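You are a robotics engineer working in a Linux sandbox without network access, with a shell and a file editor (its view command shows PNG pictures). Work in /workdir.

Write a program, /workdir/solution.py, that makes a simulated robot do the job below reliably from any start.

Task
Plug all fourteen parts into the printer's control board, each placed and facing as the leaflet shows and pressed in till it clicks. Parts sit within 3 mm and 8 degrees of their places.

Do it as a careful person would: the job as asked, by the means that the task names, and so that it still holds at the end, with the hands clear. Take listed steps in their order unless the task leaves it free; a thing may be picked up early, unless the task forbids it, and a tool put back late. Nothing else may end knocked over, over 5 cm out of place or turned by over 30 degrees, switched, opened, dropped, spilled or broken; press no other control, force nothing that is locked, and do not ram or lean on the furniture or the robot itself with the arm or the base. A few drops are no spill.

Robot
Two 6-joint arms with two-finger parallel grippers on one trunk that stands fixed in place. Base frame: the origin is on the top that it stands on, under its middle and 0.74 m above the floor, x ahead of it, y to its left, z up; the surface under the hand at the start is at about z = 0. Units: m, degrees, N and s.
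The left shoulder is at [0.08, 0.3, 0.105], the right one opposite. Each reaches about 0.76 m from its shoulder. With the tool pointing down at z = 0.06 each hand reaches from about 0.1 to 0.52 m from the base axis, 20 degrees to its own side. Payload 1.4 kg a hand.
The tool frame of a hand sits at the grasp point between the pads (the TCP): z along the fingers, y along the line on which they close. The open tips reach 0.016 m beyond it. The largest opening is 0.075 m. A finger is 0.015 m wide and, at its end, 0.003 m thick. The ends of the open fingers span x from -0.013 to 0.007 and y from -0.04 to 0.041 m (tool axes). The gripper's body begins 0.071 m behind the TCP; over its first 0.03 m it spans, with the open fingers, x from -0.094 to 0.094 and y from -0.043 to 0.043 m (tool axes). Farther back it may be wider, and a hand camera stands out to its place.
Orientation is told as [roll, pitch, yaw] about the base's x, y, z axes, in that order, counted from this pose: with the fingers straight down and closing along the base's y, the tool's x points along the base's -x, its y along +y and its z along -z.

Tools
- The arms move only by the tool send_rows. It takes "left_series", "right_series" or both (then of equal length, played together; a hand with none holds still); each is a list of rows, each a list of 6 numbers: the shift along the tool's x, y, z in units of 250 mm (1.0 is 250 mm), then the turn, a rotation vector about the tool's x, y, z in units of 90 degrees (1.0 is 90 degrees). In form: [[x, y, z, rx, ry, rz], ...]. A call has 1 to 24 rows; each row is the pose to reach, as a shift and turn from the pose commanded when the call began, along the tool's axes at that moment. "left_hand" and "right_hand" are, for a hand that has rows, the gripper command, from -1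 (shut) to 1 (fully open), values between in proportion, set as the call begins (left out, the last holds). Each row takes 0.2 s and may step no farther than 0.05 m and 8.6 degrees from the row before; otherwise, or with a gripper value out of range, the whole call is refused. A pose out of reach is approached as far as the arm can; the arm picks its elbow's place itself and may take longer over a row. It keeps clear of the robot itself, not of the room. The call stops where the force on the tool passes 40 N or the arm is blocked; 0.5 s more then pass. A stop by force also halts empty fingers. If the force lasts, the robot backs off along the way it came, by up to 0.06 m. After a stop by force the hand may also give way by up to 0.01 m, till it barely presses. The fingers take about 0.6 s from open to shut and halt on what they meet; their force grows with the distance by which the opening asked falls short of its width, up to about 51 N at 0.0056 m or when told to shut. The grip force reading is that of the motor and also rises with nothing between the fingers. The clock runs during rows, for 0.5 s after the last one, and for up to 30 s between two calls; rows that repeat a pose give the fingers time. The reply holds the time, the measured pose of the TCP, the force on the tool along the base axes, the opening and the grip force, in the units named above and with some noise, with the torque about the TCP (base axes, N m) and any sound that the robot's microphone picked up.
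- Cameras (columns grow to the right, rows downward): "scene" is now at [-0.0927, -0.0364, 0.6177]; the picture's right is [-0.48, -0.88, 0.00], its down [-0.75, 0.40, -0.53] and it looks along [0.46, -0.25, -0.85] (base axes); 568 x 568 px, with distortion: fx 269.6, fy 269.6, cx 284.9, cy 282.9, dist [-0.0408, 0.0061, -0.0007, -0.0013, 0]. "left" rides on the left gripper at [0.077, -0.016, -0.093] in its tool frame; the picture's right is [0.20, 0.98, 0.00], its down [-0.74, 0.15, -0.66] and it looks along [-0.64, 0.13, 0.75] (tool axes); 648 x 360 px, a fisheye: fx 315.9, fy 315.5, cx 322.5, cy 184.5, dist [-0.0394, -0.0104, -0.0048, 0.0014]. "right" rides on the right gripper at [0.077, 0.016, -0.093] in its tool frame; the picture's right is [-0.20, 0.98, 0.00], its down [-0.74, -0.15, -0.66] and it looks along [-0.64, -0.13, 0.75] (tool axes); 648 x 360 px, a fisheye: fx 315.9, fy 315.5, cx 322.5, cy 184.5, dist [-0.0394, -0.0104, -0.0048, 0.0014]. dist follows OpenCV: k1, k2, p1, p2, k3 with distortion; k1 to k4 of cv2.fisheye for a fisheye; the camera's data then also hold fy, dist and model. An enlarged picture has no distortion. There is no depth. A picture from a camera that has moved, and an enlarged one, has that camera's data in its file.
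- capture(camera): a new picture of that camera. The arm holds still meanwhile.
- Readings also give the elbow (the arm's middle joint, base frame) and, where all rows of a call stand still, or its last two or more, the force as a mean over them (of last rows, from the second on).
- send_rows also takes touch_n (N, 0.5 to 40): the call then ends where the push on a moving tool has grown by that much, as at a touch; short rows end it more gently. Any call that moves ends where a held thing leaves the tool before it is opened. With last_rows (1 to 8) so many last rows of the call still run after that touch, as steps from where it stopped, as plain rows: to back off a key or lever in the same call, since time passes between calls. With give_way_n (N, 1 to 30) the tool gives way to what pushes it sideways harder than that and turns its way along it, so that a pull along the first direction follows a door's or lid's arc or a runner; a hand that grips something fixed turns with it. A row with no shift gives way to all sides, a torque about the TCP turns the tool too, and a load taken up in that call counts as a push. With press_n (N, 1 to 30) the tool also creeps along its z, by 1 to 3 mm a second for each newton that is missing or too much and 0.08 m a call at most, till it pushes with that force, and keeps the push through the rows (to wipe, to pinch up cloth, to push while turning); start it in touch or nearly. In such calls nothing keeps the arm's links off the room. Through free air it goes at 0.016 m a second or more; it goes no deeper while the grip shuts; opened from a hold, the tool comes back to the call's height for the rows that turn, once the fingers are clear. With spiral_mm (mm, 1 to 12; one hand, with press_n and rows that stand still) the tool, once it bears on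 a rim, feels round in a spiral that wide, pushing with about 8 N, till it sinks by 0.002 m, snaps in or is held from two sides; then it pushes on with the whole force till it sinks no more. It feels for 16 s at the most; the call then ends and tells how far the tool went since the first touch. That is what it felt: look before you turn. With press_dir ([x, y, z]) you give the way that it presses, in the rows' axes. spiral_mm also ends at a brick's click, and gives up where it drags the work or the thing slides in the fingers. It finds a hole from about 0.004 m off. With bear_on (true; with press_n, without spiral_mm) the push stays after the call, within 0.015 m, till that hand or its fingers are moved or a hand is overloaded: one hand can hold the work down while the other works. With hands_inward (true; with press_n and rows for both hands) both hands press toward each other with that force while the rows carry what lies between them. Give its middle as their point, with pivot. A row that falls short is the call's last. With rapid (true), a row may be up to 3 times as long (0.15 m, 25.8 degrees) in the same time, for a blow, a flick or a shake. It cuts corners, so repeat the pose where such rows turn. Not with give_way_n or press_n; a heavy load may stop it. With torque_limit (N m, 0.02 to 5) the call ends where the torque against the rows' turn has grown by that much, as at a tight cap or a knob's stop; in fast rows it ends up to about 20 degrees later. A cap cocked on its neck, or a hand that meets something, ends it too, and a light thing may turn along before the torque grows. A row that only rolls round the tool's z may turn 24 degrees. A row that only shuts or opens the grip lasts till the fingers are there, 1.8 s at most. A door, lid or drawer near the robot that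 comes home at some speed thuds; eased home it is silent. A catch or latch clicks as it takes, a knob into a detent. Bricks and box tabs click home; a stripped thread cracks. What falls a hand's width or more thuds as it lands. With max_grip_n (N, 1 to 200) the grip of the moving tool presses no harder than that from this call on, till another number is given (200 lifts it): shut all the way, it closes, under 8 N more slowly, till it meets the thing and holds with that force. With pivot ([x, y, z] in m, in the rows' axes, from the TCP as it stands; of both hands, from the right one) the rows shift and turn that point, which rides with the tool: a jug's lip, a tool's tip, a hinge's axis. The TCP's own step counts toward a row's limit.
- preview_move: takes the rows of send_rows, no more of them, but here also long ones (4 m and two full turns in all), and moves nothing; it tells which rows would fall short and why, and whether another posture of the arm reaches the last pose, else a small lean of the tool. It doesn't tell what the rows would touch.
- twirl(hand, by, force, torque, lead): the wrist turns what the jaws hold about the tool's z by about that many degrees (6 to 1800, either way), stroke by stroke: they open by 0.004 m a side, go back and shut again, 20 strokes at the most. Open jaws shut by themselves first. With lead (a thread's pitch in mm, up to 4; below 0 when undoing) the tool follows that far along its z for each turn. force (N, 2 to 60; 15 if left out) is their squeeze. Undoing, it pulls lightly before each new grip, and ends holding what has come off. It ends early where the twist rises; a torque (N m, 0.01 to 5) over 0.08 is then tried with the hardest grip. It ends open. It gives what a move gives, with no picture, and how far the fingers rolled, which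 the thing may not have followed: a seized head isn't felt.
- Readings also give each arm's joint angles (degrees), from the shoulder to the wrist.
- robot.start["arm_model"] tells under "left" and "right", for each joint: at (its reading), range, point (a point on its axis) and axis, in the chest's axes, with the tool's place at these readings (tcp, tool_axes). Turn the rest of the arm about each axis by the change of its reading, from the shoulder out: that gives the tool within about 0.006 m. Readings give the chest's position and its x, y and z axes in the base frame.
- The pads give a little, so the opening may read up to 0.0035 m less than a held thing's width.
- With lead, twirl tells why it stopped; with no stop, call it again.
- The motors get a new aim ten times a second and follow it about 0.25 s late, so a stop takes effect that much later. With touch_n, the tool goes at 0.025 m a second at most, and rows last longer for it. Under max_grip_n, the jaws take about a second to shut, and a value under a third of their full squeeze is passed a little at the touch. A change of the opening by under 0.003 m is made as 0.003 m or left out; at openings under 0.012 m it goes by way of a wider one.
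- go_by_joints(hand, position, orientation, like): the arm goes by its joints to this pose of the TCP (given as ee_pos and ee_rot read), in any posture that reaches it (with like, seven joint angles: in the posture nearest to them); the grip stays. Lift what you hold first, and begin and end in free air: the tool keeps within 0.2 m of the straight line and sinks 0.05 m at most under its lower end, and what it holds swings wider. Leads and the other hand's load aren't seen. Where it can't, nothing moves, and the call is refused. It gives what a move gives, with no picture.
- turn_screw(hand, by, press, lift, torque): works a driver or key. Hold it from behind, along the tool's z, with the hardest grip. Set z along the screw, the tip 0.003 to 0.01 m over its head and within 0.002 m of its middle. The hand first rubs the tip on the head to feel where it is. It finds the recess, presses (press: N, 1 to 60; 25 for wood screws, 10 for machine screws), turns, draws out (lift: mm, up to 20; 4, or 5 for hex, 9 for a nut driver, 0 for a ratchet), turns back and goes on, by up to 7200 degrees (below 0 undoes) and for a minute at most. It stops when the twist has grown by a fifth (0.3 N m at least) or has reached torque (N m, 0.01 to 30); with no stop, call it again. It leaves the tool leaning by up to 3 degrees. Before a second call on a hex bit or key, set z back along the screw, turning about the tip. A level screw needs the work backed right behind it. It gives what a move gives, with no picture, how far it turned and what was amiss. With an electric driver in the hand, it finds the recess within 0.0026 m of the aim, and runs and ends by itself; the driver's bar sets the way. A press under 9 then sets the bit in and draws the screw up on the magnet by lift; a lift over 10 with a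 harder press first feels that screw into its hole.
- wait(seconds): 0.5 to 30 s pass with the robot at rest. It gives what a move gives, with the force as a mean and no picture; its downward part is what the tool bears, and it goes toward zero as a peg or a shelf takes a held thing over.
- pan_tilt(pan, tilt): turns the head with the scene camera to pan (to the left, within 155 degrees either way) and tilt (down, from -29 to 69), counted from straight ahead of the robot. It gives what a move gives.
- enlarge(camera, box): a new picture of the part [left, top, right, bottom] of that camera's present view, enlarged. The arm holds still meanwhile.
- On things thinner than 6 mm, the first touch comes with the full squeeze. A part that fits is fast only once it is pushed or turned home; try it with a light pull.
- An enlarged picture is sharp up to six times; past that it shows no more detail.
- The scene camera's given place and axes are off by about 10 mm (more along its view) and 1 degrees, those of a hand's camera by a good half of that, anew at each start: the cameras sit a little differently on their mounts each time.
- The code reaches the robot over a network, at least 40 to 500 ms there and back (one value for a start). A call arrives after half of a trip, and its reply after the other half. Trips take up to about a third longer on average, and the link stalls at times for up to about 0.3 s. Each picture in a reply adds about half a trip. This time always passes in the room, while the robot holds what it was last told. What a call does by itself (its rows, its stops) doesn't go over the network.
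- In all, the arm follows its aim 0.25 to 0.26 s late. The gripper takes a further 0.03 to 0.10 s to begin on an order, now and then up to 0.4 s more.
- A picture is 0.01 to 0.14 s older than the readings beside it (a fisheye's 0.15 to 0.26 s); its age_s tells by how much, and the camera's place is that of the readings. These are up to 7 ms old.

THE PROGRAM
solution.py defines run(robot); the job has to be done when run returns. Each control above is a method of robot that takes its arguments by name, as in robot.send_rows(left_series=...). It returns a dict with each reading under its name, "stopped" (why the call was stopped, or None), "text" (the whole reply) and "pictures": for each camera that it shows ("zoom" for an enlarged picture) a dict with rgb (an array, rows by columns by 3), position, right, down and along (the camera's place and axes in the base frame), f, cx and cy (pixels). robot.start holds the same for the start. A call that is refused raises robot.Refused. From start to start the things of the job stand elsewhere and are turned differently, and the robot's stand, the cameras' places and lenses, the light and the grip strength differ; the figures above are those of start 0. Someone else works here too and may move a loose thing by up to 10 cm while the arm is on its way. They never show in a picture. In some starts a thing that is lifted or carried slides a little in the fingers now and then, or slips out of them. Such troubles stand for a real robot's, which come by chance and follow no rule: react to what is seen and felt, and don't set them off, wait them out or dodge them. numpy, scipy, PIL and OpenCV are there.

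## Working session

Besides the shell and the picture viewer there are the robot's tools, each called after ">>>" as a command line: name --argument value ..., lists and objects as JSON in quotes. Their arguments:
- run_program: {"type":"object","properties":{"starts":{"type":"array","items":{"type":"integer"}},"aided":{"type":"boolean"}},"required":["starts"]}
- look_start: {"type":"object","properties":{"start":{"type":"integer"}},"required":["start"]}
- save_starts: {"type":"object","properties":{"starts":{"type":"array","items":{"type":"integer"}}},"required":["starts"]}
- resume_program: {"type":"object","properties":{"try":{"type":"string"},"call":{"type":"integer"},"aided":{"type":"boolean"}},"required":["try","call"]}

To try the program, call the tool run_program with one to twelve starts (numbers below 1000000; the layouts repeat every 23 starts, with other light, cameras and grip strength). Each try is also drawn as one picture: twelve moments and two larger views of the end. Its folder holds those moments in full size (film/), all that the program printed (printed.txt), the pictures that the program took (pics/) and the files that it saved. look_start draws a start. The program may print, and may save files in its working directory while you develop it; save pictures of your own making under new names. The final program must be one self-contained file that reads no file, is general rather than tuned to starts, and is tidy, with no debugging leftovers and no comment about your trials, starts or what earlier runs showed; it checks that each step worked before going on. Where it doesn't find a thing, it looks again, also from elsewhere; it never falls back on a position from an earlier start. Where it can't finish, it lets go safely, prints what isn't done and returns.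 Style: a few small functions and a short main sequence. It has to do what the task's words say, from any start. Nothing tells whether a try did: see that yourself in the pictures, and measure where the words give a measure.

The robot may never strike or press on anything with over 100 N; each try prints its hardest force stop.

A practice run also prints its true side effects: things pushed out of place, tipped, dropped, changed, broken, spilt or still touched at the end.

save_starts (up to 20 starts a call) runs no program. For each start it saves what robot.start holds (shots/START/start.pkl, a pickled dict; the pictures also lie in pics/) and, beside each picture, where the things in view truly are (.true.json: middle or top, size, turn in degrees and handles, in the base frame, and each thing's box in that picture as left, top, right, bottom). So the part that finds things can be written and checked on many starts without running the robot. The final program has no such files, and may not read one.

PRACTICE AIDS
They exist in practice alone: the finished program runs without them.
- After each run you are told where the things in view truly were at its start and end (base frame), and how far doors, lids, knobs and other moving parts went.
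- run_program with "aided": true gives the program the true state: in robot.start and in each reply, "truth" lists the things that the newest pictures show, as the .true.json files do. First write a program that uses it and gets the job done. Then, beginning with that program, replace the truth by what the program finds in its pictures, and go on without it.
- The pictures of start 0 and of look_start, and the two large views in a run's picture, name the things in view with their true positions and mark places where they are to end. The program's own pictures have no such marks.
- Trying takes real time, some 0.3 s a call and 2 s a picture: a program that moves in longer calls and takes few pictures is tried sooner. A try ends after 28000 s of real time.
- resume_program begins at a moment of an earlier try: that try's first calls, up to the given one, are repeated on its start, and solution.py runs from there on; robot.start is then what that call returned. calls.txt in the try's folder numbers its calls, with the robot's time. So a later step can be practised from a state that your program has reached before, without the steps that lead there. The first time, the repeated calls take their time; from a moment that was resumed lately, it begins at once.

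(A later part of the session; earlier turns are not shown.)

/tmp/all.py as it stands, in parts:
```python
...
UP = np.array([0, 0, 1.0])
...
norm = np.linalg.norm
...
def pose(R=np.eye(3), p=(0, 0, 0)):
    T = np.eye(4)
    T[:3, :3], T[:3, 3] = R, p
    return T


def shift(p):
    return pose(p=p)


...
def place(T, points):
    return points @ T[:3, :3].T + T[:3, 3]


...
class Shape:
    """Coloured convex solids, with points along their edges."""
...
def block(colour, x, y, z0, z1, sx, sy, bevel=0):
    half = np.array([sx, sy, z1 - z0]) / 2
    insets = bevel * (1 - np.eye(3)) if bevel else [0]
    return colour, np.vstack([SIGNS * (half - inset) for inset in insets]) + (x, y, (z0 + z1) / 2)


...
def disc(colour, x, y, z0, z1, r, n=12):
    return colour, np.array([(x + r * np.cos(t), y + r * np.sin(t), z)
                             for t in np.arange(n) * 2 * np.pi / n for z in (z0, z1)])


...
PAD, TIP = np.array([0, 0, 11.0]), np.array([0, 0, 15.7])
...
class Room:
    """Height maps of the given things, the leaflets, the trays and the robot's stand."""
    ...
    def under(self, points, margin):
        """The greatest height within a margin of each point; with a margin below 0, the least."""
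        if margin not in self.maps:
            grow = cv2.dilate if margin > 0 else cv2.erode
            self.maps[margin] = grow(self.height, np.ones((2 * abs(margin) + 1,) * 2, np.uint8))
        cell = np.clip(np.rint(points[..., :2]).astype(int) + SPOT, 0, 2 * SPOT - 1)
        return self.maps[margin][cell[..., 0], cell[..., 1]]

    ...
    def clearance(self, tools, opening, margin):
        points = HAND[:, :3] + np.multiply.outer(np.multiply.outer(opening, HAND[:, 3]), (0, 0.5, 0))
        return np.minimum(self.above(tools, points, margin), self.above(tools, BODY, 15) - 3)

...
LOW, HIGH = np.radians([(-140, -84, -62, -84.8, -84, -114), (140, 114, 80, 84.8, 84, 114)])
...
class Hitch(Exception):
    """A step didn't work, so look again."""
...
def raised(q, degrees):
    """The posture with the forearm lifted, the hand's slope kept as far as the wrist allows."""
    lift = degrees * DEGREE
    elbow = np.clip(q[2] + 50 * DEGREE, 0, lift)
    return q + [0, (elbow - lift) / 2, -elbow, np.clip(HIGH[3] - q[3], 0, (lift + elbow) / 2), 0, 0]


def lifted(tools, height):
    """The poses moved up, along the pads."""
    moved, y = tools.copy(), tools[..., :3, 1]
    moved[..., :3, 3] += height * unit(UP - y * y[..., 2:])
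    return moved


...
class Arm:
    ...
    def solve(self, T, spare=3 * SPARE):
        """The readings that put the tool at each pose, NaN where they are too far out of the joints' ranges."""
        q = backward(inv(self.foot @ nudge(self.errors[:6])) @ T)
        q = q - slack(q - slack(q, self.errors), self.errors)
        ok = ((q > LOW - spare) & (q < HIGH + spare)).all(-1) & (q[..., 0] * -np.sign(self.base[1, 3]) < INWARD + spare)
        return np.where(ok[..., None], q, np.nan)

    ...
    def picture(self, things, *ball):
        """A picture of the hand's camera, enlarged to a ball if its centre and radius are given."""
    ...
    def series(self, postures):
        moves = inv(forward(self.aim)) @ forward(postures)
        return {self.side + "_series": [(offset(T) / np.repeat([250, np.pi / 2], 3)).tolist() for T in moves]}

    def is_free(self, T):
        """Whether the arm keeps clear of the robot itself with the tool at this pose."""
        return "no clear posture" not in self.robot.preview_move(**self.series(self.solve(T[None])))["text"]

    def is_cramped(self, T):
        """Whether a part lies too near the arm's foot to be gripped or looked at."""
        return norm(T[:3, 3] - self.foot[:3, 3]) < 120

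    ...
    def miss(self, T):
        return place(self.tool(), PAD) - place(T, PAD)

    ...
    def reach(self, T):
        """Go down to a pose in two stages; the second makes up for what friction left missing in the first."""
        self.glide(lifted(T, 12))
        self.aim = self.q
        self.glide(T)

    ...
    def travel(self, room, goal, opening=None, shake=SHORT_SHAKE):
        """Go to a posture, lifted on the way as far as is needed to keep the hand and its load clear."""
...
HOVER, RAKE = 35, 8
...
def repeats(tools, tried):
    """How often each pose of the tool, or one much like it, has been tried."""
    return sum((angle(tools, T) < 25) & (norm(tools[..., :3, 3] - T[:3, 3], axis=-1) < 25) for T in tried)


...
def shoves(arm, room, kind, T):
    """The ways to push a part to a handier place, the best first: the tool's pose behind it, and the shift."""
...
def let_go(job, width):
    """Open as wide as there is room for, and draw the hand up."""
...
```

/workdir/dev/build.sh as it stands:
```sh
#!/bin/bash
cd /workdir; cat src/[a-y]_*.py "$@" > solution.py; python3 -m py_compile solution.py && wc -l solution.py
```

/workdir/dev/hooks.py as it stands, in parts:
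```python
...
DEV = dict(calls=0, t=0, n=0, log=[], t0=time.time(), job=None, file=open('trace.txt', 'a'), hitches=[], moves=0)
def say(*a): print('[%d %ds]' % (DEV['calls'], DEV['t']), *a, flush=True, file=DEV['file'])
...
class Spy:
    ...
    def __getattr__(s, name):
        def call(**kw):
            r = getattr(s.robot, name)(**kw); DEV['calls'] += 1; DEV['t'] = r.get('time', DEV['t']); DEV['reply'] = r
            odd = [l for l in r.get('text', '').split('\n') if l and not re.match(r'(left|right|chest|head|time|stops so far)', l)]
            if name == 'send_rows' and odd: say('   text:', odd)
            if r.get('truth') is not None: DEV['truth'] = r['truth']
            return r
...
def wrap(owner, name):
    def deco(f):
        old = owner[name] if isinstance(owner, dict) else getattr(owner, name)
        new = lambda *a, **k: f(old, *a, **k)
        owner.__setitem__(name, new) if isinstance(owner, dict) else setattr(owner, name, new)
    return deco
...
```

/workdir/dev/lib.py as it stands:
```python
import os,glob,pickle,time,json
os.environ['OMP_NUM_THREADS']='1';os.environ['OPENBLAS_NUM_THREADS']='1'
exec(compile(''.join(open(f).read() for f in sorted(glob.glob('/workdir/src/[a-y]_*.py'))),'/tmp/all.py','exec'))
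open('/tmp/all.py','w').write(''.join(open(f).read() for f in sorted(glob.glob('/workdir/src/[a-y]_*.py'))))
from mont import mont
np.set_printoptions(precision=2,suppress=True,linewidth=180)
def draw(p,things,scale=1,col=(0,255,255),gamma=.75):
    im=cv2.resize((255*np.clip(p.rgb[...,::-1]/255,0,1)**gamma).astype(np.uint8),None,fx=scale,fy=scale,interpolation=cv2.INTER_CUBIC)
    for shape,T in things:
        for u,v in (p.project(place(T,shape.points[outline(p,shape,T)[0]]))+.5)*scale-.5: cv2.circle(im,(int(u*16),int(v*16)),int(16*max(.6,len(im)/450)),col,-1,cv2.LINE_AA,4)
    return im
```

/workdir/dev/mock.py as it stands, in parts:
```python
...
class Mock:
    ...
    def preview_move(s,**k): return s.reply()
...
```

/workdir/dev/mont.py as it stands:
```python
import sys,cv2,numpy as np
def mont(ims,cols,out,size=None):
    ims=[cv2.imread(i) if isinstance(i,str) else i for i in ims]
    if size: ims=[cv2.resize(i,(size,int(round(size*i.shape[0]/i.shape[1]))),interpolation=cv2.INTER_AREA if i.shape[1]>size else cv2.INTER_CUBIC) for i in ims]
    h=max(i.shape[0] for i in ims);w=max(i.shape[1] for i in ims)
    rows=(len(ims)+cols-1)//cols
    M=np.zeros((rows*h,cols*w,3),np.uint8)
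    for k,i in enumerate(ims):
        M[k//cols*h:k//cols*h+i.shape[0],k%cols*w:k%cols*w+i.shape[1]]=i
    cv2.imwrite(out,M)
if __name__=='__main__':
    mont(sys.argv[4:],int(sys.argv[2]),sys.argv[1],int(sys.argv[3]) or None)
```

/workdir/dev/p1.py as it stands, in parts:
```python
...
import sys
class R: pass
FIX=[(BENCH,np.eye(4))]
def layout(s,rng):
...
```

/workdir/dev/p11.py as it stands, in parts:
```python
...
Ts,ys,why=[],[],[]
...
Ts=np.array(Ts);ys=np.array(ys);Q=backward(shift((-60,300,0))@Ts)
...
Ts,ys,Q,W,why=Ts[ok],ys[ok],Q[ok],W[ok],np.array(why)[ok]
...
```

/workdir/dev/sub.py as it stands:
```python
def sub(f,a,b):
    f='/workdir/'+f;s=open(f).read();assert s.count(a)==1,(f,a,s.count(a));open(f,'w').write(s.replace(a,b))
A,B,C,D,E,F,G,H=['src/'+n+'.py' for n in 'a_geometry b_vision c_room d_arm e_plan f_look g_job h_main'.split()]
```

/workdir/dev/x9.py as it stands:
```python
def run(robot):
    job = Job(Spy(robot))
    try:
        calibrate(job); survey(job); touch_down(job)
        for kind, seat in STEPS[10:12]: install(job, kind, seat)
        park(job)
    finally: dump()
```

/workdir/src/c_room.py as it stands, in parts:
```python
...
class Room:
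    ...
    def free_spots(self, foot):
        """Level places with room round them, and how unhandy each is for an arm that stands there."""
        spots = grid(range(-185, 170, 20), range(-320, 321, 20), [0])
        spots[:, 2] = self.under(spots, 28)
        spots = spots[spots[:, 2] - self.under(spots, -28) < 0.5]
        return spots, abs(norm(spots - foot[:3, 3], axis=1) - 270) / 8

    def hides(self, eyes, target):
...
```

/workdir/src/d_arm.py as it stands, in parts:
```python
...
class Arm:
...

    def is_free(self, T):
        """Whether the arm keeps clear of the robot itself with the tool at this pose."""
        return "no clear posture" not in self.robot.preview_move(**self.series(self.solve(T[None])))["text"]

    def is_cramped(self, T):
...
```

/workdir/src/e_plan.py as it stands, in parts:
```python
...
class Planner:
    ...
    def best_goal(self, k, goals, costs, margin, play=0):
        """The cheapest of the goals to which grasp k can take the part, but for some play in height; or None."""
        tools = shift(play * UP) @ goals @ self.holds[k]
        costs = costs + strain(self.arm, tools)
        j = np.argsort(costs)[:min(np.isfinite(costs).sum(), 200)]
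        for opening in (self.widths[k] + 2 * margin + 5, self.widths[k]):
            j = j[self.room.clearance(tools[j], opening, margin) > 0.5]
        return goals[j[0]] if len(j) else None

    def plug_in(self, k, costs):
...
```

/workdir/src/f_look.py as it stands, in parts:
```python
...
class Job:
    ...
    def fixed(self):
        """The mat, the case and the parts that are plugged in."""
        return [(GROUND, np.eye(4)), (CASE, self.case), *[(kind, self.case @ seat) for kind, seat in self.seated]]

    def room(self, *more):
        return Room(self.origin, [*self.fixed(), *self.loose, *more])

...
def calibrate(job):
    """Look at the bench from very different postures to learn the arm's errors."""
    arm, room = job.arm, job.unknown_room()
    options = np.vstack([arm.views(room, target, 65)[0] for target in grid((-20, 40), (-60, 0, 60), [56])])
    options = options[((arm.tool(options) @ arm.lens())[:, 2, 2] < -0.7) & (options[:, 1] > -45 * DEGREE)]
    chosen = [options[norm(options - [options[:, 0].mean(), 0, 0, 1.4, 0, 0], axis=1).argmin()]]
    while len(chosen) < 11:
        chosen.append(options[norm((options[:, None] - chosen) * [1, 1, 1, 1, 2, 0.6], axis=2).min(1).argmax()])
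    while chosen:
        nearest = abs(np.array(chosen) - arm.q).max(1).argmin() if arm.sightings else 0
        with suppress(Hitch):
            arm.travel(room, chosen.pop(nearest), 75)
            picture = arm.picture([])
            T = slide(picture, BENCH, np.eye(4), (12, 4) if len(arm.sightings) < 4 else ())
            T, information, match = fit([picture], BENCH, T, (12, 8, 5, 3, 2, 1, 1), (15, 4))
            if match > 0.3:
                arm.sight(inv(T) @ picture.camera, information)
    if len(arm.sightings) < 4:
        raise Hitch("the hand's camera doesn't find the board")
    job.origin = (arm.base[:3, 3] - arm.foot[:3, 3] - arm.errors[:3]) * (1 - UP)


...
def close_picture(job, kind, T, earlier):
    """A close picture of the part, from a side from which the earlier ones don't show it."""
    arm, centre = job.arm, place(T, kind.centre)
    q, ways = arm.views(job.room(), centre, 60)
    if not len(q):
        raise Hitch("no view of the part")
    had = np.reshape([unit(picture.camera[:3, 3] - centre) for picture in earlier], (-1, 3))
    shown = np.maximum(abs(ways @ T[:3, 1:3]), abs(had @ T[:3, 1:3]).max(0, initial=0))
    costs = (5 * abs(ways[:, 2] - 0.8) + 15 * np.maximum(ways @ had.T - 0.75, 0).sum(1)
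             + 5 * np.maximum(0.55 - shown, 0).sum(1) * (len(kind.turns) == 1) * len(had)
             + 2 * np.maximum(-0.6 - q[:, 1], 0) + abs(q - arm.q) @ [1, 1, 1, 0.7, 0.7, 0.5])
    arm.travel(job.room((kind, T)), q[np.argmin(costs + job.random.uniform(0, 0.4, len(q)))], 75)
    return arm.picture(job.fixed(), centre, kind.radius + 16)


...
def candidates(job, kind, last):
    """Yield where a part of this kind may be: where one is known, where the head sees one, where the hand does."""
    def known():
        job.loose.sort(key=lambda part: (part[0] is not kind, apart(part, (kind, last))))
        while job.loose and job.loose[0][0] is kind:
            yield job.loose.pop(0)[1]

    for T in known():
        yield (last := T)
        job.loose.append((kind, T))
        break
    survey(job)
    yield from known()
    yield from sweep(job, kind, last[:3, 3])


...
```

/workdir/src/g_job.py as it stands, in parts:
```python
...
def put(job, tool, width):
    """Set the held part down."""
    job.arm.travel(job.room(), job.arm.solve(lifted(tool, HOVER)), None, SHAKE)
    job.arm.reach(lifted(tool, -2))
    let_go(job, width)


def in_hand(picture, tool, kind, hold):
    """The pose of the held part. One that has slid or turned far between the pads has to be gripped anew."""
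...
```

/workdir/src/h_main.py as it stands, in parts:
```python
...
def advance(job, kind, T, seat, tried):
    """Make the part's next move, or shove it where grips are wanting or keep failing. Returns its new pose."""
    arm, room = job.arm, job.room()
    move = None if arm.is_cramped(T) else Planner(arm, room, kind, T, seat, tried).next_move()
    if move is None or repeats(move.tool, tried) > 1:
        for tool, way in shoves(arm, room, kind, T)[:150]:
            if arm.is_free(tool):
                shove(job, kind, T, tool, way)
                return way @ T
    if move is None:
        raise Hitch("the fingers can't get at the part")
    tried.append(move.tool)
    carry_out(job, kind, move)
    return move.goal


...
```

```bash
cd /workdir/dev; cat > p12.py <<'E'
from p11 import *
import lib
j6=np.array(['joint 6' in w for w in why]);print(np.percentile(np.degrees(Q[j6]),[0,25,50,75,100],axis=0).round())
keep=~j6;Ts,ys,Q,W=Ts[keep],ys[keep],Q[keep],W[keep]
def test(tag,solids):
    lib.STAND=Shape(solids,30);c=Room(o,[]).clearance(W,30,1)>-3.01
    print(tag,'false free',(c&ys).sum(),'false blocked',(~c&~ys).sum(),'of',(~ys).sum());return c
for h,grow,mast in product((0.4,22,35),(0,15),(30,50)):
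    c=test((h,grow,mast),[disc("black",0,0,0,20,55),disc("black",0,0,0,700,mast),block("black",60,-300,-1,h,76+2*grow,204+2*grow),disc("black",65,-300,0,150,45)])
c=test('',[disc("black",0,0,0,20,55),disc("black",0,0,0,700,30),block("black",60,-300,-1,22,76,204),disc("black",65,-300,0,150,45)])
k=np.nonzero(c&ys)[0]
for i in k[::max(1,len(k)//30)]: print((place(Ts[i],TIP)-(60,-300,0)).round(),np.degrees(Q[i]).round())
E
python3 p12.py
```

```text
[[-115.  -28.    8.    5.  -32. -113.]
 [ -97.   -6.   27.   43.  -10. -105.]
 [ -78.    3.   36.   55.    7.   91.]
 [  83.   10.   42.   64.   19.  104.]
 [  91.   31.   69.   83.   45.  114.]]
(0.4, 0, 30) false free 164 false blocked 947 of 7113
(0.4, 0, 50) false free 163 false blocked 1163 of 7113
(0.4, 15, 30) false free 164 false blocked 947 of 7113
(0.4, 15, 50) false free 163 false blocked 1163 of 7113
(22, 0, 30) false free 142 false blocked 949 of 7113
(22, 0, 50) false free 141 false blocked 1165 of 7113
(22, 15, 30) false free 114 false blocked 979 of 7113
(22, 15, 50) false free 113 false blocked 1195 of 7113
(35, 0, 30) false free 110 false blocked 964 of 7113
(35, 0, 50) false free 109 false blocked 1180 of 7113
(35, 15, 30) false free 71 false blocked 1036 of 7113
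(35, 15, 50) false free 70 false blocked 1251 of 7113
 false free 142 false blocked 949 of 7113
[63. 10. 70.] [ 20.   1.  41.  84.  -1. -11.]
[  41. -147.   35.] [-105.  -27.   55.   64.   11.   83.]
[  34. -162.   70.] [-113.  -26.   48.   74.   44.  -99.]
[  34. -162.   12.] [-113.  -21.   60.   58.   44.  -99.]
[  68. -129.   70.] [-103.  -12.   44.   80.   44.  -80.]
[  26. -208.   70.] [-110.  -21.   45.   62.   44.  -85.]
[  26. -208.   12.] [-110.  -16.   56.   46.   44.  -85.]
[  87. -108.   12.] [-86. -30.  62.  63.  38. -97.]
[  46. -194.   22.] [-113.  -18.   59.   50.   25.   89.]
[ 58. -64.  50.] [-15. -17.  49.  84.  -1. -92.]
[114. -37.  70.] [-17. -27.  44.  71.   0.  -4.]
[ 61. 102.  22.] [  46.  -31.   56.   71.   21. -107.]
[ 32. -82.  35.] [-76.   7.  40.  77.  -4.  34.]
[  40. -288.   70.] [-69. -32.  63.   9. -17. -15.]
[ 43. -53.  70.] [-17. -22.  47.  82.  -7. -22.]
[  68. -202.   35.] [-109.  -15.   56.   50.   31.   87.]
[  90. -125.   35.] [-106.  -20.   60.   62.   28.   66.]
[44. 74. 50.] [ 50.   5.  39.  84.  16. -58.]
[ 51. -86.  35.] [-68.  14.  36.  78.  10. -24.]
[  26. -195.   22.] [-122.  -16.   59.   50.   28.   83.]
[ 25. 109.  35.] [ 42. -19.  52.  68.  11.  43.]
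[41. 58. 12.] [ 46.   5.  48.  76. -10.  79.]
[  10. -130.   28.] [-104.  -29.   55.   65.    0.   71.]
[  10. -130.    1.] [-104.  -27.   60.   57.    0.   71.]
[ 10. 110.  28.] [ 63. -35.  57.  68.   0.  68.]
[ 10. 140.   1.] [ 69. -24.  59.  56.   0.  73.]
[  30. -130.    1.] [-95. -26.  60.  57.   0.  72.]
[ 30. 110.  28.] [ 54. -34.  57.  67.   0.  69.]
[  50. -100.   45.] [-85. -35.  53.  72.   0.  69.]
[ 50. 110.  45.] [ 46. -33.  52.  70.   0.  70.]
[  70. -100.   21.] [-75. -31.  57.  64.   0.  70.]
[ 90. -70.   1.] [-59. -32.  62.  60.   0.  69.]
[54. 48. 22.] [ 62.  -1.  49.  83. -21. 107.]
[ 113. -166.   35.] [-75. -43.  65.  38.  32. -53.]
[105.  55.   3.] [ 58. -30.  62.  60.  -6. -69.]
[ 34. -63.  50.] [-67.  -2.  43.  78.   1.   2.]
```

```bash
cd /workdir/dev; python3 - <<'E'
from sub import *
sub(D,'''    def is_free(self, T):
        """Whether the arm keeps clear of the robot itself with the tool at this pose."""
        return "no clear posture" not in self.robot.preview_move(**self.series(self.solve(T[None])))["text"]
''','''    def is_free(self, *postures):
        """Whether the arm can go through the postures and keep clear of the robot itself."""
        way = np.vstack([np.linspace(raised(self.aim, 15), raised(postures[0], 15), 8), *postures])
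        return "fall short" not in self.robot.preview_move(**self.series(np.clip(way, LOW, HIGH)))["text"]
''')
sub(E,'''        return goals[j[0]] if len(j) else None
''','''        return next((goals[i] for i in j[:12] if self.arm.is_free(self.arm.solve(tools[i]))), None)
''')
sub(C,'''        spots = spots[spots[:, 2] - self.under(spots, -28) < 0.5]
        return spots, abs(norm(spots - foot[:3, 3], axis=1) - 270) / 8
''','''        away = norm(spots - foot[:3, 3], axis=1)
        ok = (spots[:, 2] - self.under(spots, -28) < 0.5) & (away > 180) & (spots[:, 0] > foot[0, 3] + 45)
        return spots[ok], abs(away[ok] - 270) / 8
''')
sub(F,'''    job.origin = (arm.base[:3, 3] - arm.foot[:3, 3] - arm.errors[:3]) * (1 - UP)
''','''    arm.foot, arm.errors[:3] = arm.foot @ shift(arm.errors[:3]), 0
    job.origin = (arm.base - arm.foot)[:3, 3] * (1 - UP)
''')
sub(F,'''    if not len(q):
        raise Hitch("no view of the part")
    had =''','''    had =''')
sub(F,'''    arm.travel(job.room((kind, T)), q[np.argmin(costs + job.random.uniform(0, 0.4, len(q)))], 75)
    return arm.picture(job.fixed(), centre, kind.radius + 16)
''','''    for posture in filter(arm.is_free, q[np.argsort(costs + job.random.uniform(0, 0.4, len(q)))]):
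        arm.travel(job.room((kind, T)), posture, 75)
        return arm.picture(job.fixed(), centre, kind.radius + 16)
    raise Hitch("no view of the part")
''')
sub(F,'''    for T in known():
        yield (last := T)
        job.loose.append((kind, T))
''','''    for last in known():
        if not job.arm.is_cramped(last):
            yield last
        job.loose.append((kind, last))
''')
sub(G,'''    job.arm.reach(lifted(tool, -2))
    let_go(job, width)
''','''    job.arm.reach(lifted(tool, -2))
    if norm(job.arm.miss(tool)) > 10:
        raise Hitch("the part doesn't come down")
    let_go(job, width)
''')
sub(H,'''    if move is None or repeats(move.tool, tried) > 1:
        for tool, way in shoves(arm, room, kind, T)[:150]:
            if arm.is_free(tool):
''','''    if move is None or repeats(move.tool, tried) > 1 or not arm.is_free(arm.solve(move.tool)):
        for tool, way in shoves(arm, room, kind, T)[:300]:
            if arm.is_free(*arm.solve(np.array([lifted(tool, HOVER), tool, way @ tool]))):
''')
sub('dev/p1.py','class R: pass','class R:\n    def preview_move(s,**k): return dict(text="")')
sub('dev/hooks.py','''            if r.get('truth')''','''            if name == 'preview_move': DEV['calls'] -= 0; DEV['previews'] = DEV.get('previews', 0) + 1
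            if r.get('truth')''')
open('hooks.py','a').write('''@wrap(Arm, 'is_free')
def _(old, arm, *q):
    r = old(arm, *q)
    if not r and DEV['calls'] > DEV.get('quiet', 0): say('   not free', np.degrees(q[-1]).round(), DEV['reply']['text'][27:110])
    if not r: DEV['quiet'] = DEV['calls'] + 1
    return r
@wrap(Arm, 'travel')
def _(old, arm, room, goal, *a):
    start = arm.q
    try: old(arm, room, goal, *a)
    except Hitch: say('   travel', np.degrees(start).round(), 'to', np.degrees(goal).round(), 'got', np.degrees(arm.q).round()); raise
''')
E
grep -n "last" ../src/f_look.py; cd ..; dev/build.sh dev/hooks.py dev/x9.py; cd dev; V=-v python3 p1.py 1 | cut -c1-700
```

```text
200:def candidates(job, kind, last):
203:        job.loose.sort(key=lambda part: (part[0] is not kind, apart(part, (kind, last))))
207:    for last in known():
208:        if not job.arm.is_cramped(last):
209:            yield last
210:        job.loose.append((kind, last))
214:    yield from sweep(job, kind, last[:3, 3])
217:def find(job, kind, last):
218:    """The pose of the loose part of this kind nearest to the last one, taken off the list; None if there is none."""
219:    for guess in candidates(job, kind, last):
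1783 solution.py
1 31 step@354 Uy45/35t10 Px0/0z12|step@304 Ly15/0t0 Uy40/45t5 Px0/0z12|step@236 Uy45/40t5 Px0/0z12|step@245 Ly0/0t0 Uy40/45t5 Px0/0z12|step@254 Uy34/35t5 Px0/0z12|heat@351 Uy40/45t5 Px0/0z12|red@393 Lx0/0t0 Ux40/45t5 Py0/0z12|blue@384 Ux40/40t10 Px0/0z12|yell@347 Ux40/40t10 Px0/0z12|boar@369 Px0/0z-2|term@82 NONE120 Lx5/5t0 Ux45/40t5 Py0/0z12|term@264 Lx5/5t0 Ux40/45t5 Py0/0z12|wire@302 Py0/0z12|firm@267 Px0/0z15
```

```bash
cd /workdir; dev/build.sh dev/hooks.py; cp -r src old/src_v025; (setsid bash -c 'for i in 1 2 3 4 5 6; do sleep 240; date; free -m | head -2; ps aux --sort=-%cpu | head -4 | cut -c1-150; done' > /tmp/mon.txt 2>&1 &) ; echo started
```

```text
1776 solution.py
started
```

>>> run_program --starts '[1,15,16,6,8,12,13,14]'

```text
start 1: the program ran to its end; ended at 2813 s after 6175 calls; force stops 0; side effects: none; picture: runs/025_start1/film.png
truly, at the start (base frame, m): stepper driver middle [0.288, -0.04, 0.016], turned 102.0 degrees; stepper driver middle [0.3, -0.095, 0.018], turned -168.0 degrees; stepper driver middle [0.237, -0.153, 0.016], turned 165.0 degrees; stepper driver middle [0.241, -0.482, 0.016], turned 24.0 degrees; stepper driver middle [0.271, -0.156, 0.02], turned 99.0 degrees; red blade fuse middle [0.43, -0.168, 0.011], turned -112.0 degrees; blue blade fuse middle [0.374, -0.085, 0.011], turned -145.0 degrees; yellow blade fuse middle [0.404, -0.324, 0.011], turned 43.0 degrees; terminal block middle [0.112, -0.248, 0.007], turned 86.0 degrees; terminal block middle [0.211, -0.074, 0.015], turned -122.0 degrees; heater relay middle [0.279, -0.559, 0.016], turned -125.0 degrees; wireless card middle [0.268, -0.52, 0.027], turned -90.0 degrees; firmware stick middle [0.213, -0.52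, 0.031], turned -90.0 degrees; board fan middle [0.268, -0.605, 0.02], turned -90.0 degrees; drop off tray middle [0.458, 0.27, 0.03], turned -90.0 degrees; electronics board middle [0.298, -0.35, 0.01], turned -90.0 degrees
truly, at the end (base frame, m): stepper driver middle [0.3, -0.394, 0.035], turned -90.0 degrees; stepper driver middle [0.3, -0.364, 0.035], turned -90.0 degrees; stepper driver middle [0.3, -0.304, 0.035], turned -90.0 degrees; stepper driver middle [0.3, -0.334, 0.035], turned -90.0 degrees; stepper driver middle [0.3, -0.274, 0.035], turned -90.0 degrees; red blade fuse middle [0.255, -0.272, 0.033], turned 89.0 degrees; blue blade fuse middle [0.255, -0.308, 0.033], turned 89.0 degrees; yellow blade fuse middle [0.255, -0.344, 0.033], turned 89.0 degrees; terminal block middle [0.112, -0.248, 0.007], turned 86.0 degrees; terminal block middle [0.211, -0.074, 0.015], turned -122.0 degrees; heater relay middle [0.3, -0.431, 0.038], turned -90.0 degrees; wireless card middle [0.211, -0.372, 0.04], turned -90.0 degrees; firmware stick middle [0.211, -0.422, 0.044], turned -90.0 degrees; board fan middle [0.255, -0.406, 0.038], turned -90.0 degrees; drop off tray middle [0.458, 0.27, 0.03], turned -90.0 degrees; control board case middle [0.258, -0.35, 0.023], turned -90.0 degrees
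12 of 14 parts clicked home.
Not plugged in: terminal block, terminal block
step2+ step3S+ step2+ step3S+ step3S+(297:part isn't there) heat2+ red3+ blue3+ yell3+ boar1+ term0 FAILED(833:fingers can't get ;917:fingers can't get ;1001:fingers can't get ;1085:fingers can't get ) term0 FAILED(2173:fingers can't get ;2257:fingers can't get ;2341:fingers can't get ;2425:fingers can't get ) wire1+ firm1+ term0 FAILED(3575:fingers can't get ;3659:fingers can't get ;3743:fingers can't get ;3827:fingers can't get ) term0 FAILED(4915:fingers can't get ;4999:fingers can't get ;5083:fingers can't get ;5167:fingers can't get ) | sim 2414 real 3883 s

start 15: the program ran to its end; ended at 4489 s after 8463 calls; force stops 1, the hardest at 40 N; side effects: none; picture: runs/025_start15/film.png
truly, at the start (base frame, m): stepper driver middle [0.357, -0.059, 0.02], turned -8.0 degrees; stepper driver middle [0.208, -0.061, 0.016], turned 42.0 degrees; stepper driver middle [0.409, -0.23, 0.016], turned -2.0 degrees; stepper driver middle [0.365, -0.289, 0.016], turned -1.0 degrees; stepper driver middle [0.406, -0.502, 0.016], turned 175.0 degrees; red blade fuse middle [0.374, -0.137, 0.011], turned 149.0 degrees; blue blade fuse middle [0.293, -0.013, 0.007], turned 96.0 degrees; yellow blade fuse middle [0.295, -0.203, 0.011], turned -41.0 degrees; terminal block middle [0.14, -0.159, 0.01], turned -115.0 degrees; terminal block middle [0.113, -0.232, 0.007], turned -128.0 degrees; heater relay middle [0.423, -0.427, 0.016], turned -56.0 degrees; wireless card middle [0.268, -0.52, 0.027], turned -90.0 degrees; firmware stick middle [0.213, -0.52, 0.031], turned -90.0 degrees; board fan middle [0.268, -0.605, 0.02], turned -90.0 degrees; drop off tray middle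 [0.458, 0.27, 0.03], turned -90.0 degrees; electronics board middle [0.298, -0.35, 0.01], turned -90.0 degrees
truly, at the end (base frame, m): stepper driver middle [0.3, -0.364, 0.035], turned -89.0 degrees; stepper driver middle [0.3, -0.394, 0.035], turned -90.0 degrees; stepper driver middle [0.3, -0.304, 0.035], turned -90.0 degrees; stepper driver middle [0.3, -0.274, 0.035], turned -90.0 degrees; stepper driver middle [0.3, -0.334, 0.035], turned -90.0 degrees; red blade fuse middle [0.255, -0.272, 0.033], turned 90.0 degrees; blue blade fuse middle [0.255, -0.308, 0.033], turned 90.0 degrees; yellow blade fuse middle [0.255, -0.344, 0.033], turned 90.0 degrees; terminal block middle [0.14, -0.159, 0.01], turned -115.0 degrees; terminal block middle [0.113, -0.232, 0.007], turned -128.0 degrees; heater relay middle [0.3, -0.431, 0.038], turned 91.0 degrees; wireless card middle [0.211, -0.372, 0.04], turned -90.0 degrees; firmware stick middle [0.211, -0.422, 0.044], turned -90.0 degrees; board fan middle [0.255, -0.406, 0.038], turned -90.0 degrees; drop off tray middle [0.458, 0.27, 0.03], turned -90.0 degrees; control board case middle [0.258, -0.35, 0.023], turned -90.0 degrees
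12 of 14 parts clicked home.
Not plugged in: terminal block, terminal block
step4+(97:stopped in row 1 () step3+ step3+ step2+ step3+ heat10SS+(523:part isn't there;534:part isn't there;616:fingers didn't get;628:part isn't there) red4S+ blue4+(842:fingers didn't get) yell3+ boar1+ term0 FAILED(1168:fingers can't get ;1283:fingers can't get ;1398:fingers can't get ;1513:fingers can't get ) term0 FAILED(3004:fingers can't get ;3119:fingers can't get ;3234:fingers can't get ;3349:fingers can't get ) wire1+ firm1+ term0 FAILED(4902:fingers can't get ;5017:fingers can't get ;5132:fingers can't get ;5247:fingers can't get ) term0 FAILED(6738:fingers can't get ;6853:fingers can't get ;6968:fingers can't get ;7083:fingers can't get ) | sim 3561 real 5421 s

start 16: the program ran to its end; ended at 2861 s after 1405 calls; force stops 0; side effects: none; picture: runs/025_start16/film.png
truly, at the start (base frame, m): stepper driver middle [0.466, 0.142, 0.012], turned 0.0 degrees; stepper driver middle [0.356, 0.15, 0.01], turned 61.0 degrees; stepper driver middle [0.459, 0.013, 0.016], turned -175.0 degrees; stepper driver middle [0.417, -0.153, 0.016], turned -55.0 degrees; stepper driver middle [0.442, -0.241, 0.016], turned -133.0 degrees; red blade fuse middle [0.451, -0.086, 0.011], turned -27.0 degrees; blue blade fuse middle [0.402, 0.133, 0.009], turned -151.0 degrees; yellow blade fuse middle [0.46, -0.047, 0.011], turned 151.0 degrees; terminal block middle [0.193, -0.026, 0.007], turned -24.0 degrees; terminal block middle [0.139, -0.175, 0.007], turned 72.0 degrees; heater relay middle [0.461, -0.162, 0.016], turned 151.0 degrees; wireless card middle [0.318, -0.37, 0.027], turned -90.0 degrees; firmware stick middle [0.263, -0.37, 0.031], turned -90.0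 degrees; board fan middle [0.318, -0.455, 0.02], turned -90.0 degrees; electronics board middle [0.348, -0.2, 0.01], turned -90.0 degrees; control board case middle [0.308, -0.2, 0.023], turned -90.0 degrees
truly, at the end (base frame, m): stepper driver middle [0.35, -0.244, 0.035], turned -90.0 degrees; stepper driver middle [0.35, -0.214, 0.035], turned -90.0 degrees; stepper driver middle [0.35, -0.184, 0.035], turned -90.0 degrees; stepper driver middle [0.35, -0.124, 0.035], turned -90.0 degrees; stepper driver middle [0.35, -0.154, 0.035], turned -90.0 degrees; red blade fuse middle [0.305, -0.122, 0.033], turned 90.0 degrees; blue blade fuse middle [0.305, -0.158, 0.033], turned 89.0 degrees; yellow blade fuse middle [0.305, -0.194, 0.033], turned 90.0 degrees; terminal block middle [0.261, -0.128, 0.033], turned -90.0 degrees; terminal block middle [0.261, -0.174, 0.033], turned -90.0 degrees; heater relay middle [0.35, -0.281, 0.038], turned 90.0 degrees; wireless card middle [0.261, -0.222, 0.04], turned -90.0 degrees; firmware stick middle [0.261, -0.272, 0.044], turned -90.0 degrees; board fan middle [0.305, -0.256, 0.038], turned -90.0 degrees; drop off tray middle [0.508, 0.42, 0.03], turned -90.0 degrees
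14 of 14 parts clicked home.
step3+ step2+(124:part isn't there) step6S+(402:stopped in row 4 (;431:part isn't there) step3+ step3+(634:fingers didn't get) heat3+ red3-+ blue4+ yell3+ boar1+ term2+ term3-+ wire1+ firm1+ | sim 2861 real 2589 s

start 6: the program ran to its end; ended at 8870 s after 10101 calls; force stops 0; side effects: none; picture: runs/025_start6/film.png
truly, at the start (base frame, m): stepper driver middle [0.338, -0.094, 0.022], turned -71.0 degrees; stepper driver middle [0.248, -0.007, 0.008], turned -23.0 degrees; stepper driver middle [0.4, -0.286, 0.016], turned -155.0 degrees; stepper driver middle [0.325, -0.13, 0.022], turned 80.0 degrees; stepper driver middle [0.362, -0.408, 0.016], turned -120.0 degrees; red blade fuse middle [0.408, -0.176, 0.011], turned 156.0 degrees; blue blade fuse middle [0.395, -0.105, 0.011], turned 93.0 degrees; yellow blade fuse middle [0.403, -0.342, 0.011], turned -120.0 degrees; terminal block middle [0.134, -0.14, 0.007], turned -116.0 degrees; heater relay middle [0.361, -0.538, 0.016], turned -118.0 degrees; wireless card middle [0.268, -0.52, 0.027], turned -90.0 degrees; firmware stick middle [0.213, -0.52, 0.031], turned -90.0 degrees; board fan middle [0.268, -0.605, 0.02], turned -90.0 degrees; drop off tray middle [0.458, 0.27, 0.03], turned -90.0 degrees; electronics board middle [0.298, -0.35, 0.01], turned -90.0 degrees; control board case middle [0.258, -0.35, 0.023], turned -90.0 degrees
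truly, at the end (base frame, m): stepper driver middle [0.3, -0.364, 0.035], turned -90.0 degrees; stepper driver middle [0.3, -0.394, 0.035], turned -90.0 degrees; stepper driver middle [0.3, -0.274, 0.035], turned -90.0 degrees; stepper driver middle [0.3, -0.334, 0.035], turned -90.0 degrees; stepper driver middle [0.3, -0.304, 0.035], turned -90.0 degrees; red blade fuse middle [0.255, -0.272, 0.033], turned 89.0 degrees; blue blade fuse middle [0.255, -0.308, 0.033], turned 90.0 degrees; yellow blade fuse middle [0.255, -0.344, 0.033], turned 90.0 degrees; terminal block middle [0.19, -0.569, 0.015], turned -105.0 degrees; terminal block middle [0.211, -0.278, 0.033], turned -90.0 degrees; heater relay middle [0.3, -0.431, 0.038], turned -90.0 degrees; wireless card middle [0.211, -0.372, 0.04], turned -91.0 degrees; firmware stick middle [0.212, -0.422, 0.044], turned -91.0 degrees; board fan middle [0.255, -0.406, 0.038], turned -90.0 degrees; drop off tray middle [0.458, 0.27, 0.03], turned -90.0 degrees; control board case middle [0.258, -0.35, 0.023], turned -90.0 degrees
13 of 14 parts clicked home.
Not plugged in: terminal block
step12SSSS+(387:part isn't there) step3+ step4S+(561:part isn't there) step3+(678:part doesn't come ;680:arm fell short;681:out of reach) step3+(817:part doesn't come ;819:arm fell short;820:out of reach) heat4S+ red3+ blue3+ yell4S+ boar1+ term8SSSSS+(1393:part isn't there;1405:part isn't there) term0 FAILED(1893:fingers can't get ;2202:fingers can't get ;2510:fingers can't get ;2818:fingers can't get ) wire1+ firm1-+ term10S FAILED(6903:fingers can't get ;7211:fingers can't get ;7519:fingers can't get ;7827:fingers can't get ) | sim 8870 real 7184 s

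start 8: the program ran to its end; ended at 3148 s after 1253 calls; force stops 1, the hardest at 42 N; side effects: none; picture: runs/025_start8/film.png
truly, at the start (base frame, m): stepper driver middle [0.215, -0.025, 0.016], turned 93.0 degrees; stepper driver middle [0.292, -0.117, 0.017], turned -12.0 degrees; stepper driver middle [0.395, -0.24, 0.016], turned 127.0 degrees; stepper driver middle [0.372, -0.182, 0.016], turned 0.0 degrees; stepper driver middle [0.36, -0.359, 0.016], turned 126.0 degrees; red blade fuse middle [0.43, -0.294, 0.011], turned -90.0 degrees; blue blade fuse middle [0.402, -0.094, 0.011], turned -29.0 degrees; yellow blade fuse middle [0.402, -0.352, 0.011], turned 1.0 degrees; terminal block middle [0.148, -0.191, 0.011], turned 173.0 degrees; terminal block middle [0.232, -0.481, 0.015], turned -92.0 degrees; heater relay middle [0.423, -0.486, 0.016], turned -40.0 degrees; wireless card middle [0.268, -0.52, 0.027], turned -90.0 degrees; firmware stick middle [0.213, -0.52, 0.031], turned -90.0 degrees; board fan middle [0.268, -0.605, 0.02], turned -90.0 degrees; drop off tray middle [0.458, 0.27, 0.03], turned -90.0 degrees; electronics board middle [0.298, -0.35, 0.01], turned -90.0 degrees
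truly, at the end (base frame, m): stepper driver middle [0.3, -0.394, 0.035], turned -90.0 degrees; stepper driver middle [0.3, -0.364, 0.035], turned -90.0 degrees; stepper driver middle [0.3, -0.304, 0.035], turned -90.0 degrees; stepper driver middle [0.3, -0.334, 0.035], turned -89.0 degrees; stepper driver middle [0.3, -0.274, 0.035], turned -90.0 degrees; red blade fuse middle [0.255, -0.272, 0.033], turned 90.0 degrees; blue blade fuse middle [0.255, -0.308, 0.033], turned 91.0 degrees; yellow blade fuse middle [0.255, -0.344, 0.033], turned 90.0 degrees; terminal block middle [0.211, -0.278, 0.033], turned -90.0 degrees; terminal block middle [0.211, -0.324, 0.033], turned -89.0 degrees; heater relay middle [0.3, -0.431, 0.038], turned -89.0 degrees; wireless card middle [0.211, -0.372, 0.04], turned -90.0 degrees; firmware stick middle [0.211, -0.422, 0.044], turned -90.0 degrees; board fan middle [0.255, -0.406, 0.038], turned -90.0 degrees; drop off tray middle [0.458, 0.27, 0.03], turned -90.0 degrees; control board case middle [0.258, -0.35, 0.023], turned -90.0 degrees
14 of 14 parts clicked home.
step4S+(45:part isn't there) step2-T+ step4S+ step3+ step5S+(494:part isn't there;495:arm fell short) heat4+(618:part has slid in f) red4S+ blue3+ yell3+(874:stopped in row 4 () boar1+ term3+(997:arm fell short) term4-+ wire1+ firm1+ | sim 3148 real 2773 s

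start 12: the program ran to its end; ended at 2962 s after 1466 calls; force stops 0; side effects: none; picture: runs/025_start12/film.png
truly, at the start (base frame, m): stepper driver middle [0.263, -0.048, 0.016], turned -92.0 degrees; stepper driver middle [0.219, -0.043, 0.016], turned 35.0 degrees; stepper driver middle [0.246, -0.135, 0.016], turned 153.0 degrees; stepper driver middle [0.326, -0.206, 0.022], turned 130.0 degrees; stepper driver middle [0.383, -0.17, 0.016], turned 10.0 degrees; red blade fuse middle [0.246, -0.182, 0.011], turned 15.0 degrees; blue blade fuse middle [0.166, -0.056, 0.011], turned -22.0 degrees; yellow blade fuse middle [0.424, -0.241, 0.011], turned 80.0 degrees; terminal block middle [0.139, -0.177, 0.007], turned 44.0 degrees; terminal block middle [0.223, -0.219, 0.015], turned -175.0 degrees; heater relay middle [0.385, -0.254, 0.016], turned 109.0 degrees; wireless card middle [0.268, -0.52, 0.027], turned -90.0 degrees; firmware stick middle [0.213, -0.52, 0.031], turned -90.0 degrees; board fan middle [0.268, -0.605, 0.02], turned -90.0 degrees; drop off tray middle [0.458, 0.27, 0.03], turned -90.0 degrees; electronics board middle [0.298, -0.35, 0.01], turned -90.0 degrees
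truly, at the end (base frame, m): stepper driver middle [0.3, -0.364, 0.035], turned -90.0 degrees; stepper driver middle [0.3, -0.394, 0.035], turned -90.0 degrees; stepper driver middle [0.3, -0.334, 0.035], turned -90.0 degrees; stepper driver middle [0.3, -0.274, 0.035], turned -90.0 degrees; stepper driver middle [0.3, -0.304, 0.035], turned -90.0 degrees; red blade fuse middle [0.255, -0.272, 0.033], turned 90.0 degrees; blue blade fuse middle [0.255, -0.308, 0.033], turned 90.0 degrees; yellow blade fuse middle [0.255, -0.344, 0.033], turned 90.0 degrees; terminal block middle [0.211, -0.324, 0.033], turned -90.0 degrees; terminal block middle [0.211, -0.278, 0.033], turned -90.0 degrees; heater relay middle [0.3, -0.431, 0.038], turned -90.0 degrees; wireless card middle [0.211, -0.372, 0.04], turned -90.0 degrees; firmware stick middle [0.211, -0.422, 0.044], turned -90.0 degrees; board fan middle [0.255, -0.406, 0.038], turned -90.0 degrees; drop off tray middle [0.458, 0.27, 0.03], turned -90.0 degrees; control board case middle [0.258, -0.35, 0.023], turned -90.0 degrees
14 of 14 parts clicked home.
step2+ step3+ step2+ step5SS+ step3+ heat3+ red3+ blue3+ yell3+ boar1+ term2+ term4S+(1302:part isn't there) wire1+ firm1+ | sim 2962 real 2579 s

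start 13: the program ran to its end; ended at 74 s after 25 calls; force stops 0; side effects: none; picture: runs/025_start13/film.png
truly, at the start (base frame, m): stepper driver middle [0.165, -0.038, 0.016], turned -172.0 degrees; stepper driver middle [0.409, -0.044, 0.016], turned -77.0 degrees; stepper driver middle [0.42, -0.201, 0.016], turned 110.0 degrees; stepper driver middle [0.43, -0.365, 0.016], turned 146.0 degrees; stepper driver middle [0.408, -0.243, 0.016], turned 72.0 degrees; red blade fuse middle [0.297, -0.2, 0.011], turned 54.0 degrees; blue blade fuse middle [0.235, -0.006, 0.003], turned -32.0 degrees; yellow blade fuse middle [0.292, -0.138, 0.012], turned 115.0 degrees; terminal block middle [0.13, -0.092, 0.007], turned 97.0 degrees; terminal block middle [0.169, -0.147, 0.015], turned -180.0 degrees; heater relay middle [0.361, -0.41, 0.016], turned 46.0 degrees; wireless card middle [0.268, -0.52, 0.027], turned -90.0 degrees; firmware stick middle [0.213, -0.52, 0.031], turned -90.0 degrees; board fan middle [0.268, -0.605, 0.02], turned -90.0 degrees; drop off tray middle [0.458, 0.27, 0.03], turned -90.0 degrees; electronics board middle [0.298, -0.35, 0.01], turned -90.0 degrees
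truly, at the end (base frame, m): stepper driver middle [0.165, -0.038, 0.016], turned -172.0 degrees; stepper driver middle [0.409, -0.044, 0.016], turned -77.0 degrees; stepper driver middle [0.42, -0.201, 0.016], turned 110.0 degrees; stepper driver middle [0.43, -0.365, 0.016], turned 146.0 degrees; stepper driver middle [0.408, -0.243, 0.016], turned 72.0 degrees; red blade fuse middle [0.297, -0.2, 0.011], turned 54.0 degrees; blue blade fuse middle [0.235, -0.006, 0.003], turned -32.0 degrees; yellow blade fuse middle [0.292, -0.138, 0.012], turned 115.0 degrees; terminal block middle [0.13, -0.092, 0.007], turned 97.0 degrees; terminal block middle [0.169, -0.147, 0.015], turned -180.0 degrees; heater relay middle [0.361, -0.41, 0.016], turned 46.0 degrees; wireless card middle [0.268, -0.52, 0.027], turned -90.0 degrees; firmware stick middle [0.213, -0.52, 0.031], turned -90.0 degrees; board fan middle [0.268, -0.605, 0.02], turned -90.0 degrees; electronics board middle [0.298, -0.35, 0.01], turned -90.0 degrees; control board case middle [0.258, -0.35, 0.023], turned -90.0 degrees
Stopped: the arm fell short
0 of 14 parts clicked home.
Not plugged in: stepper driver, stepper driver, stepper driver, stepper driver, stepper driver, heater relay, red fuse, blue fuse, yellow fuse, board fan, terminal block, terminal block, wireless card, firmware stick
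 | sim 73 real 57 s

start 14: the program ran to its end; ended at 2942 s after 1118 calls; force stops 0; side effects: none; picture: runs/025_start14/film.png
truly, at the start (base frame, m): stepper driver middle [0.367, -0.05, 0.016], turned 162.0 degrees; stepper driver middle [0.25, -0.106, 0.016], turned 22.0 degrees; stepper driver middle [0.394, -0.435, 0.016], turned -138.0 degrees; stepper driver middle [0.379, -0.237, 0.016], turned 101.0 degrees; stepper driver middle [0.384, -0.194, 0.016], turned -121.0 degrees; red blade fuse middle [0.234, -0.152, 0.011], turned 77.0 degrees; blue blade fuse middle [0.395, -0.057, 0.011], turned 114.0 degrees; yellow blade fuse middle [0.371, -0.129, 0.011], turned 144.0 degrees; terminal block middle [0.149, -0.197, 0.012], turned -28.0 degrees; terminal block middle [0.171, -0.066, 0.015], turned 129.0 degrees; heater relay middle [0.412, -0.39, 0.016], turned -161.0 degrees; wireless card middle [0.268, -0.52, 0.027], turned -90.0 degrees; firmware stick middle [0.213, -0.52, 0.031], turned -90.0 degrees; board fan middle [0.268, -0.605, 0.02], turned -90.0 degrees; drop off tray middle [0.458, 0.27, 0.03], turned -90.0 degrees; electronics board middle [0.298, -0.35, 0.01], turned -90.0 degrees
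truly, at the end (base frame, m): stepper driver middle [0.3, -0.394, 0.035], turned -90.0 degrees; stepper driver middle [0.3, -0.364, 0.035], turned -90.0 degrees; stepper driver middle [0.3, -0.334, 0.035], turned -90.0 degrees; stepper driver middle [0.3, -0.274, 0.035], turned -90.0 degrees; stepper driver middle [0.3, -0.304, 0.035], turned -90.0 degrees; red blade fuse middle [0.255, -0.272, 0.033], turned 90.0 degrees; blue blade fuse middle [0.255, -0.308, 0.033], turned 90.0 degrees; yellow blade fuse middle [0.255, -0.344, 0.033], turned 90.0 degrees; terminal block middle [0.211, -0.278, 0.033], turned -90.0 degrees; terminal block middle [0.211, -0.324, 0.033], turned -90.0 degrees; heater relay middle [0.3, -0.431, 0.038], turned 90.0 degrees; wireless card middle [0.211, -0.372, 0.04], turned -90.0 degrees; firmware stick middle [0.211, -0.422, 0.044], turned -90.0 degrees; board fan middle [0.255, -0.406, 0.038], turned -90.0 degrees; control board case middle [0.258, -0.35, 0.023], turned -90.0 degrees; electronics board middle [0.298, -0.35, 0.01], turned -90.0 degrees
Stopped: the arm fell short
14 of 14 parts clicked home.
step2+ step3S+ step2+ step6SSS+(361:part isn't there;362:arm fell short) step2+ heat3+ red3+ blue3+ yell3+ boar1+ term4S+ term3+ wire1+ firm1+ | sim 2942 real 2494 s
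```

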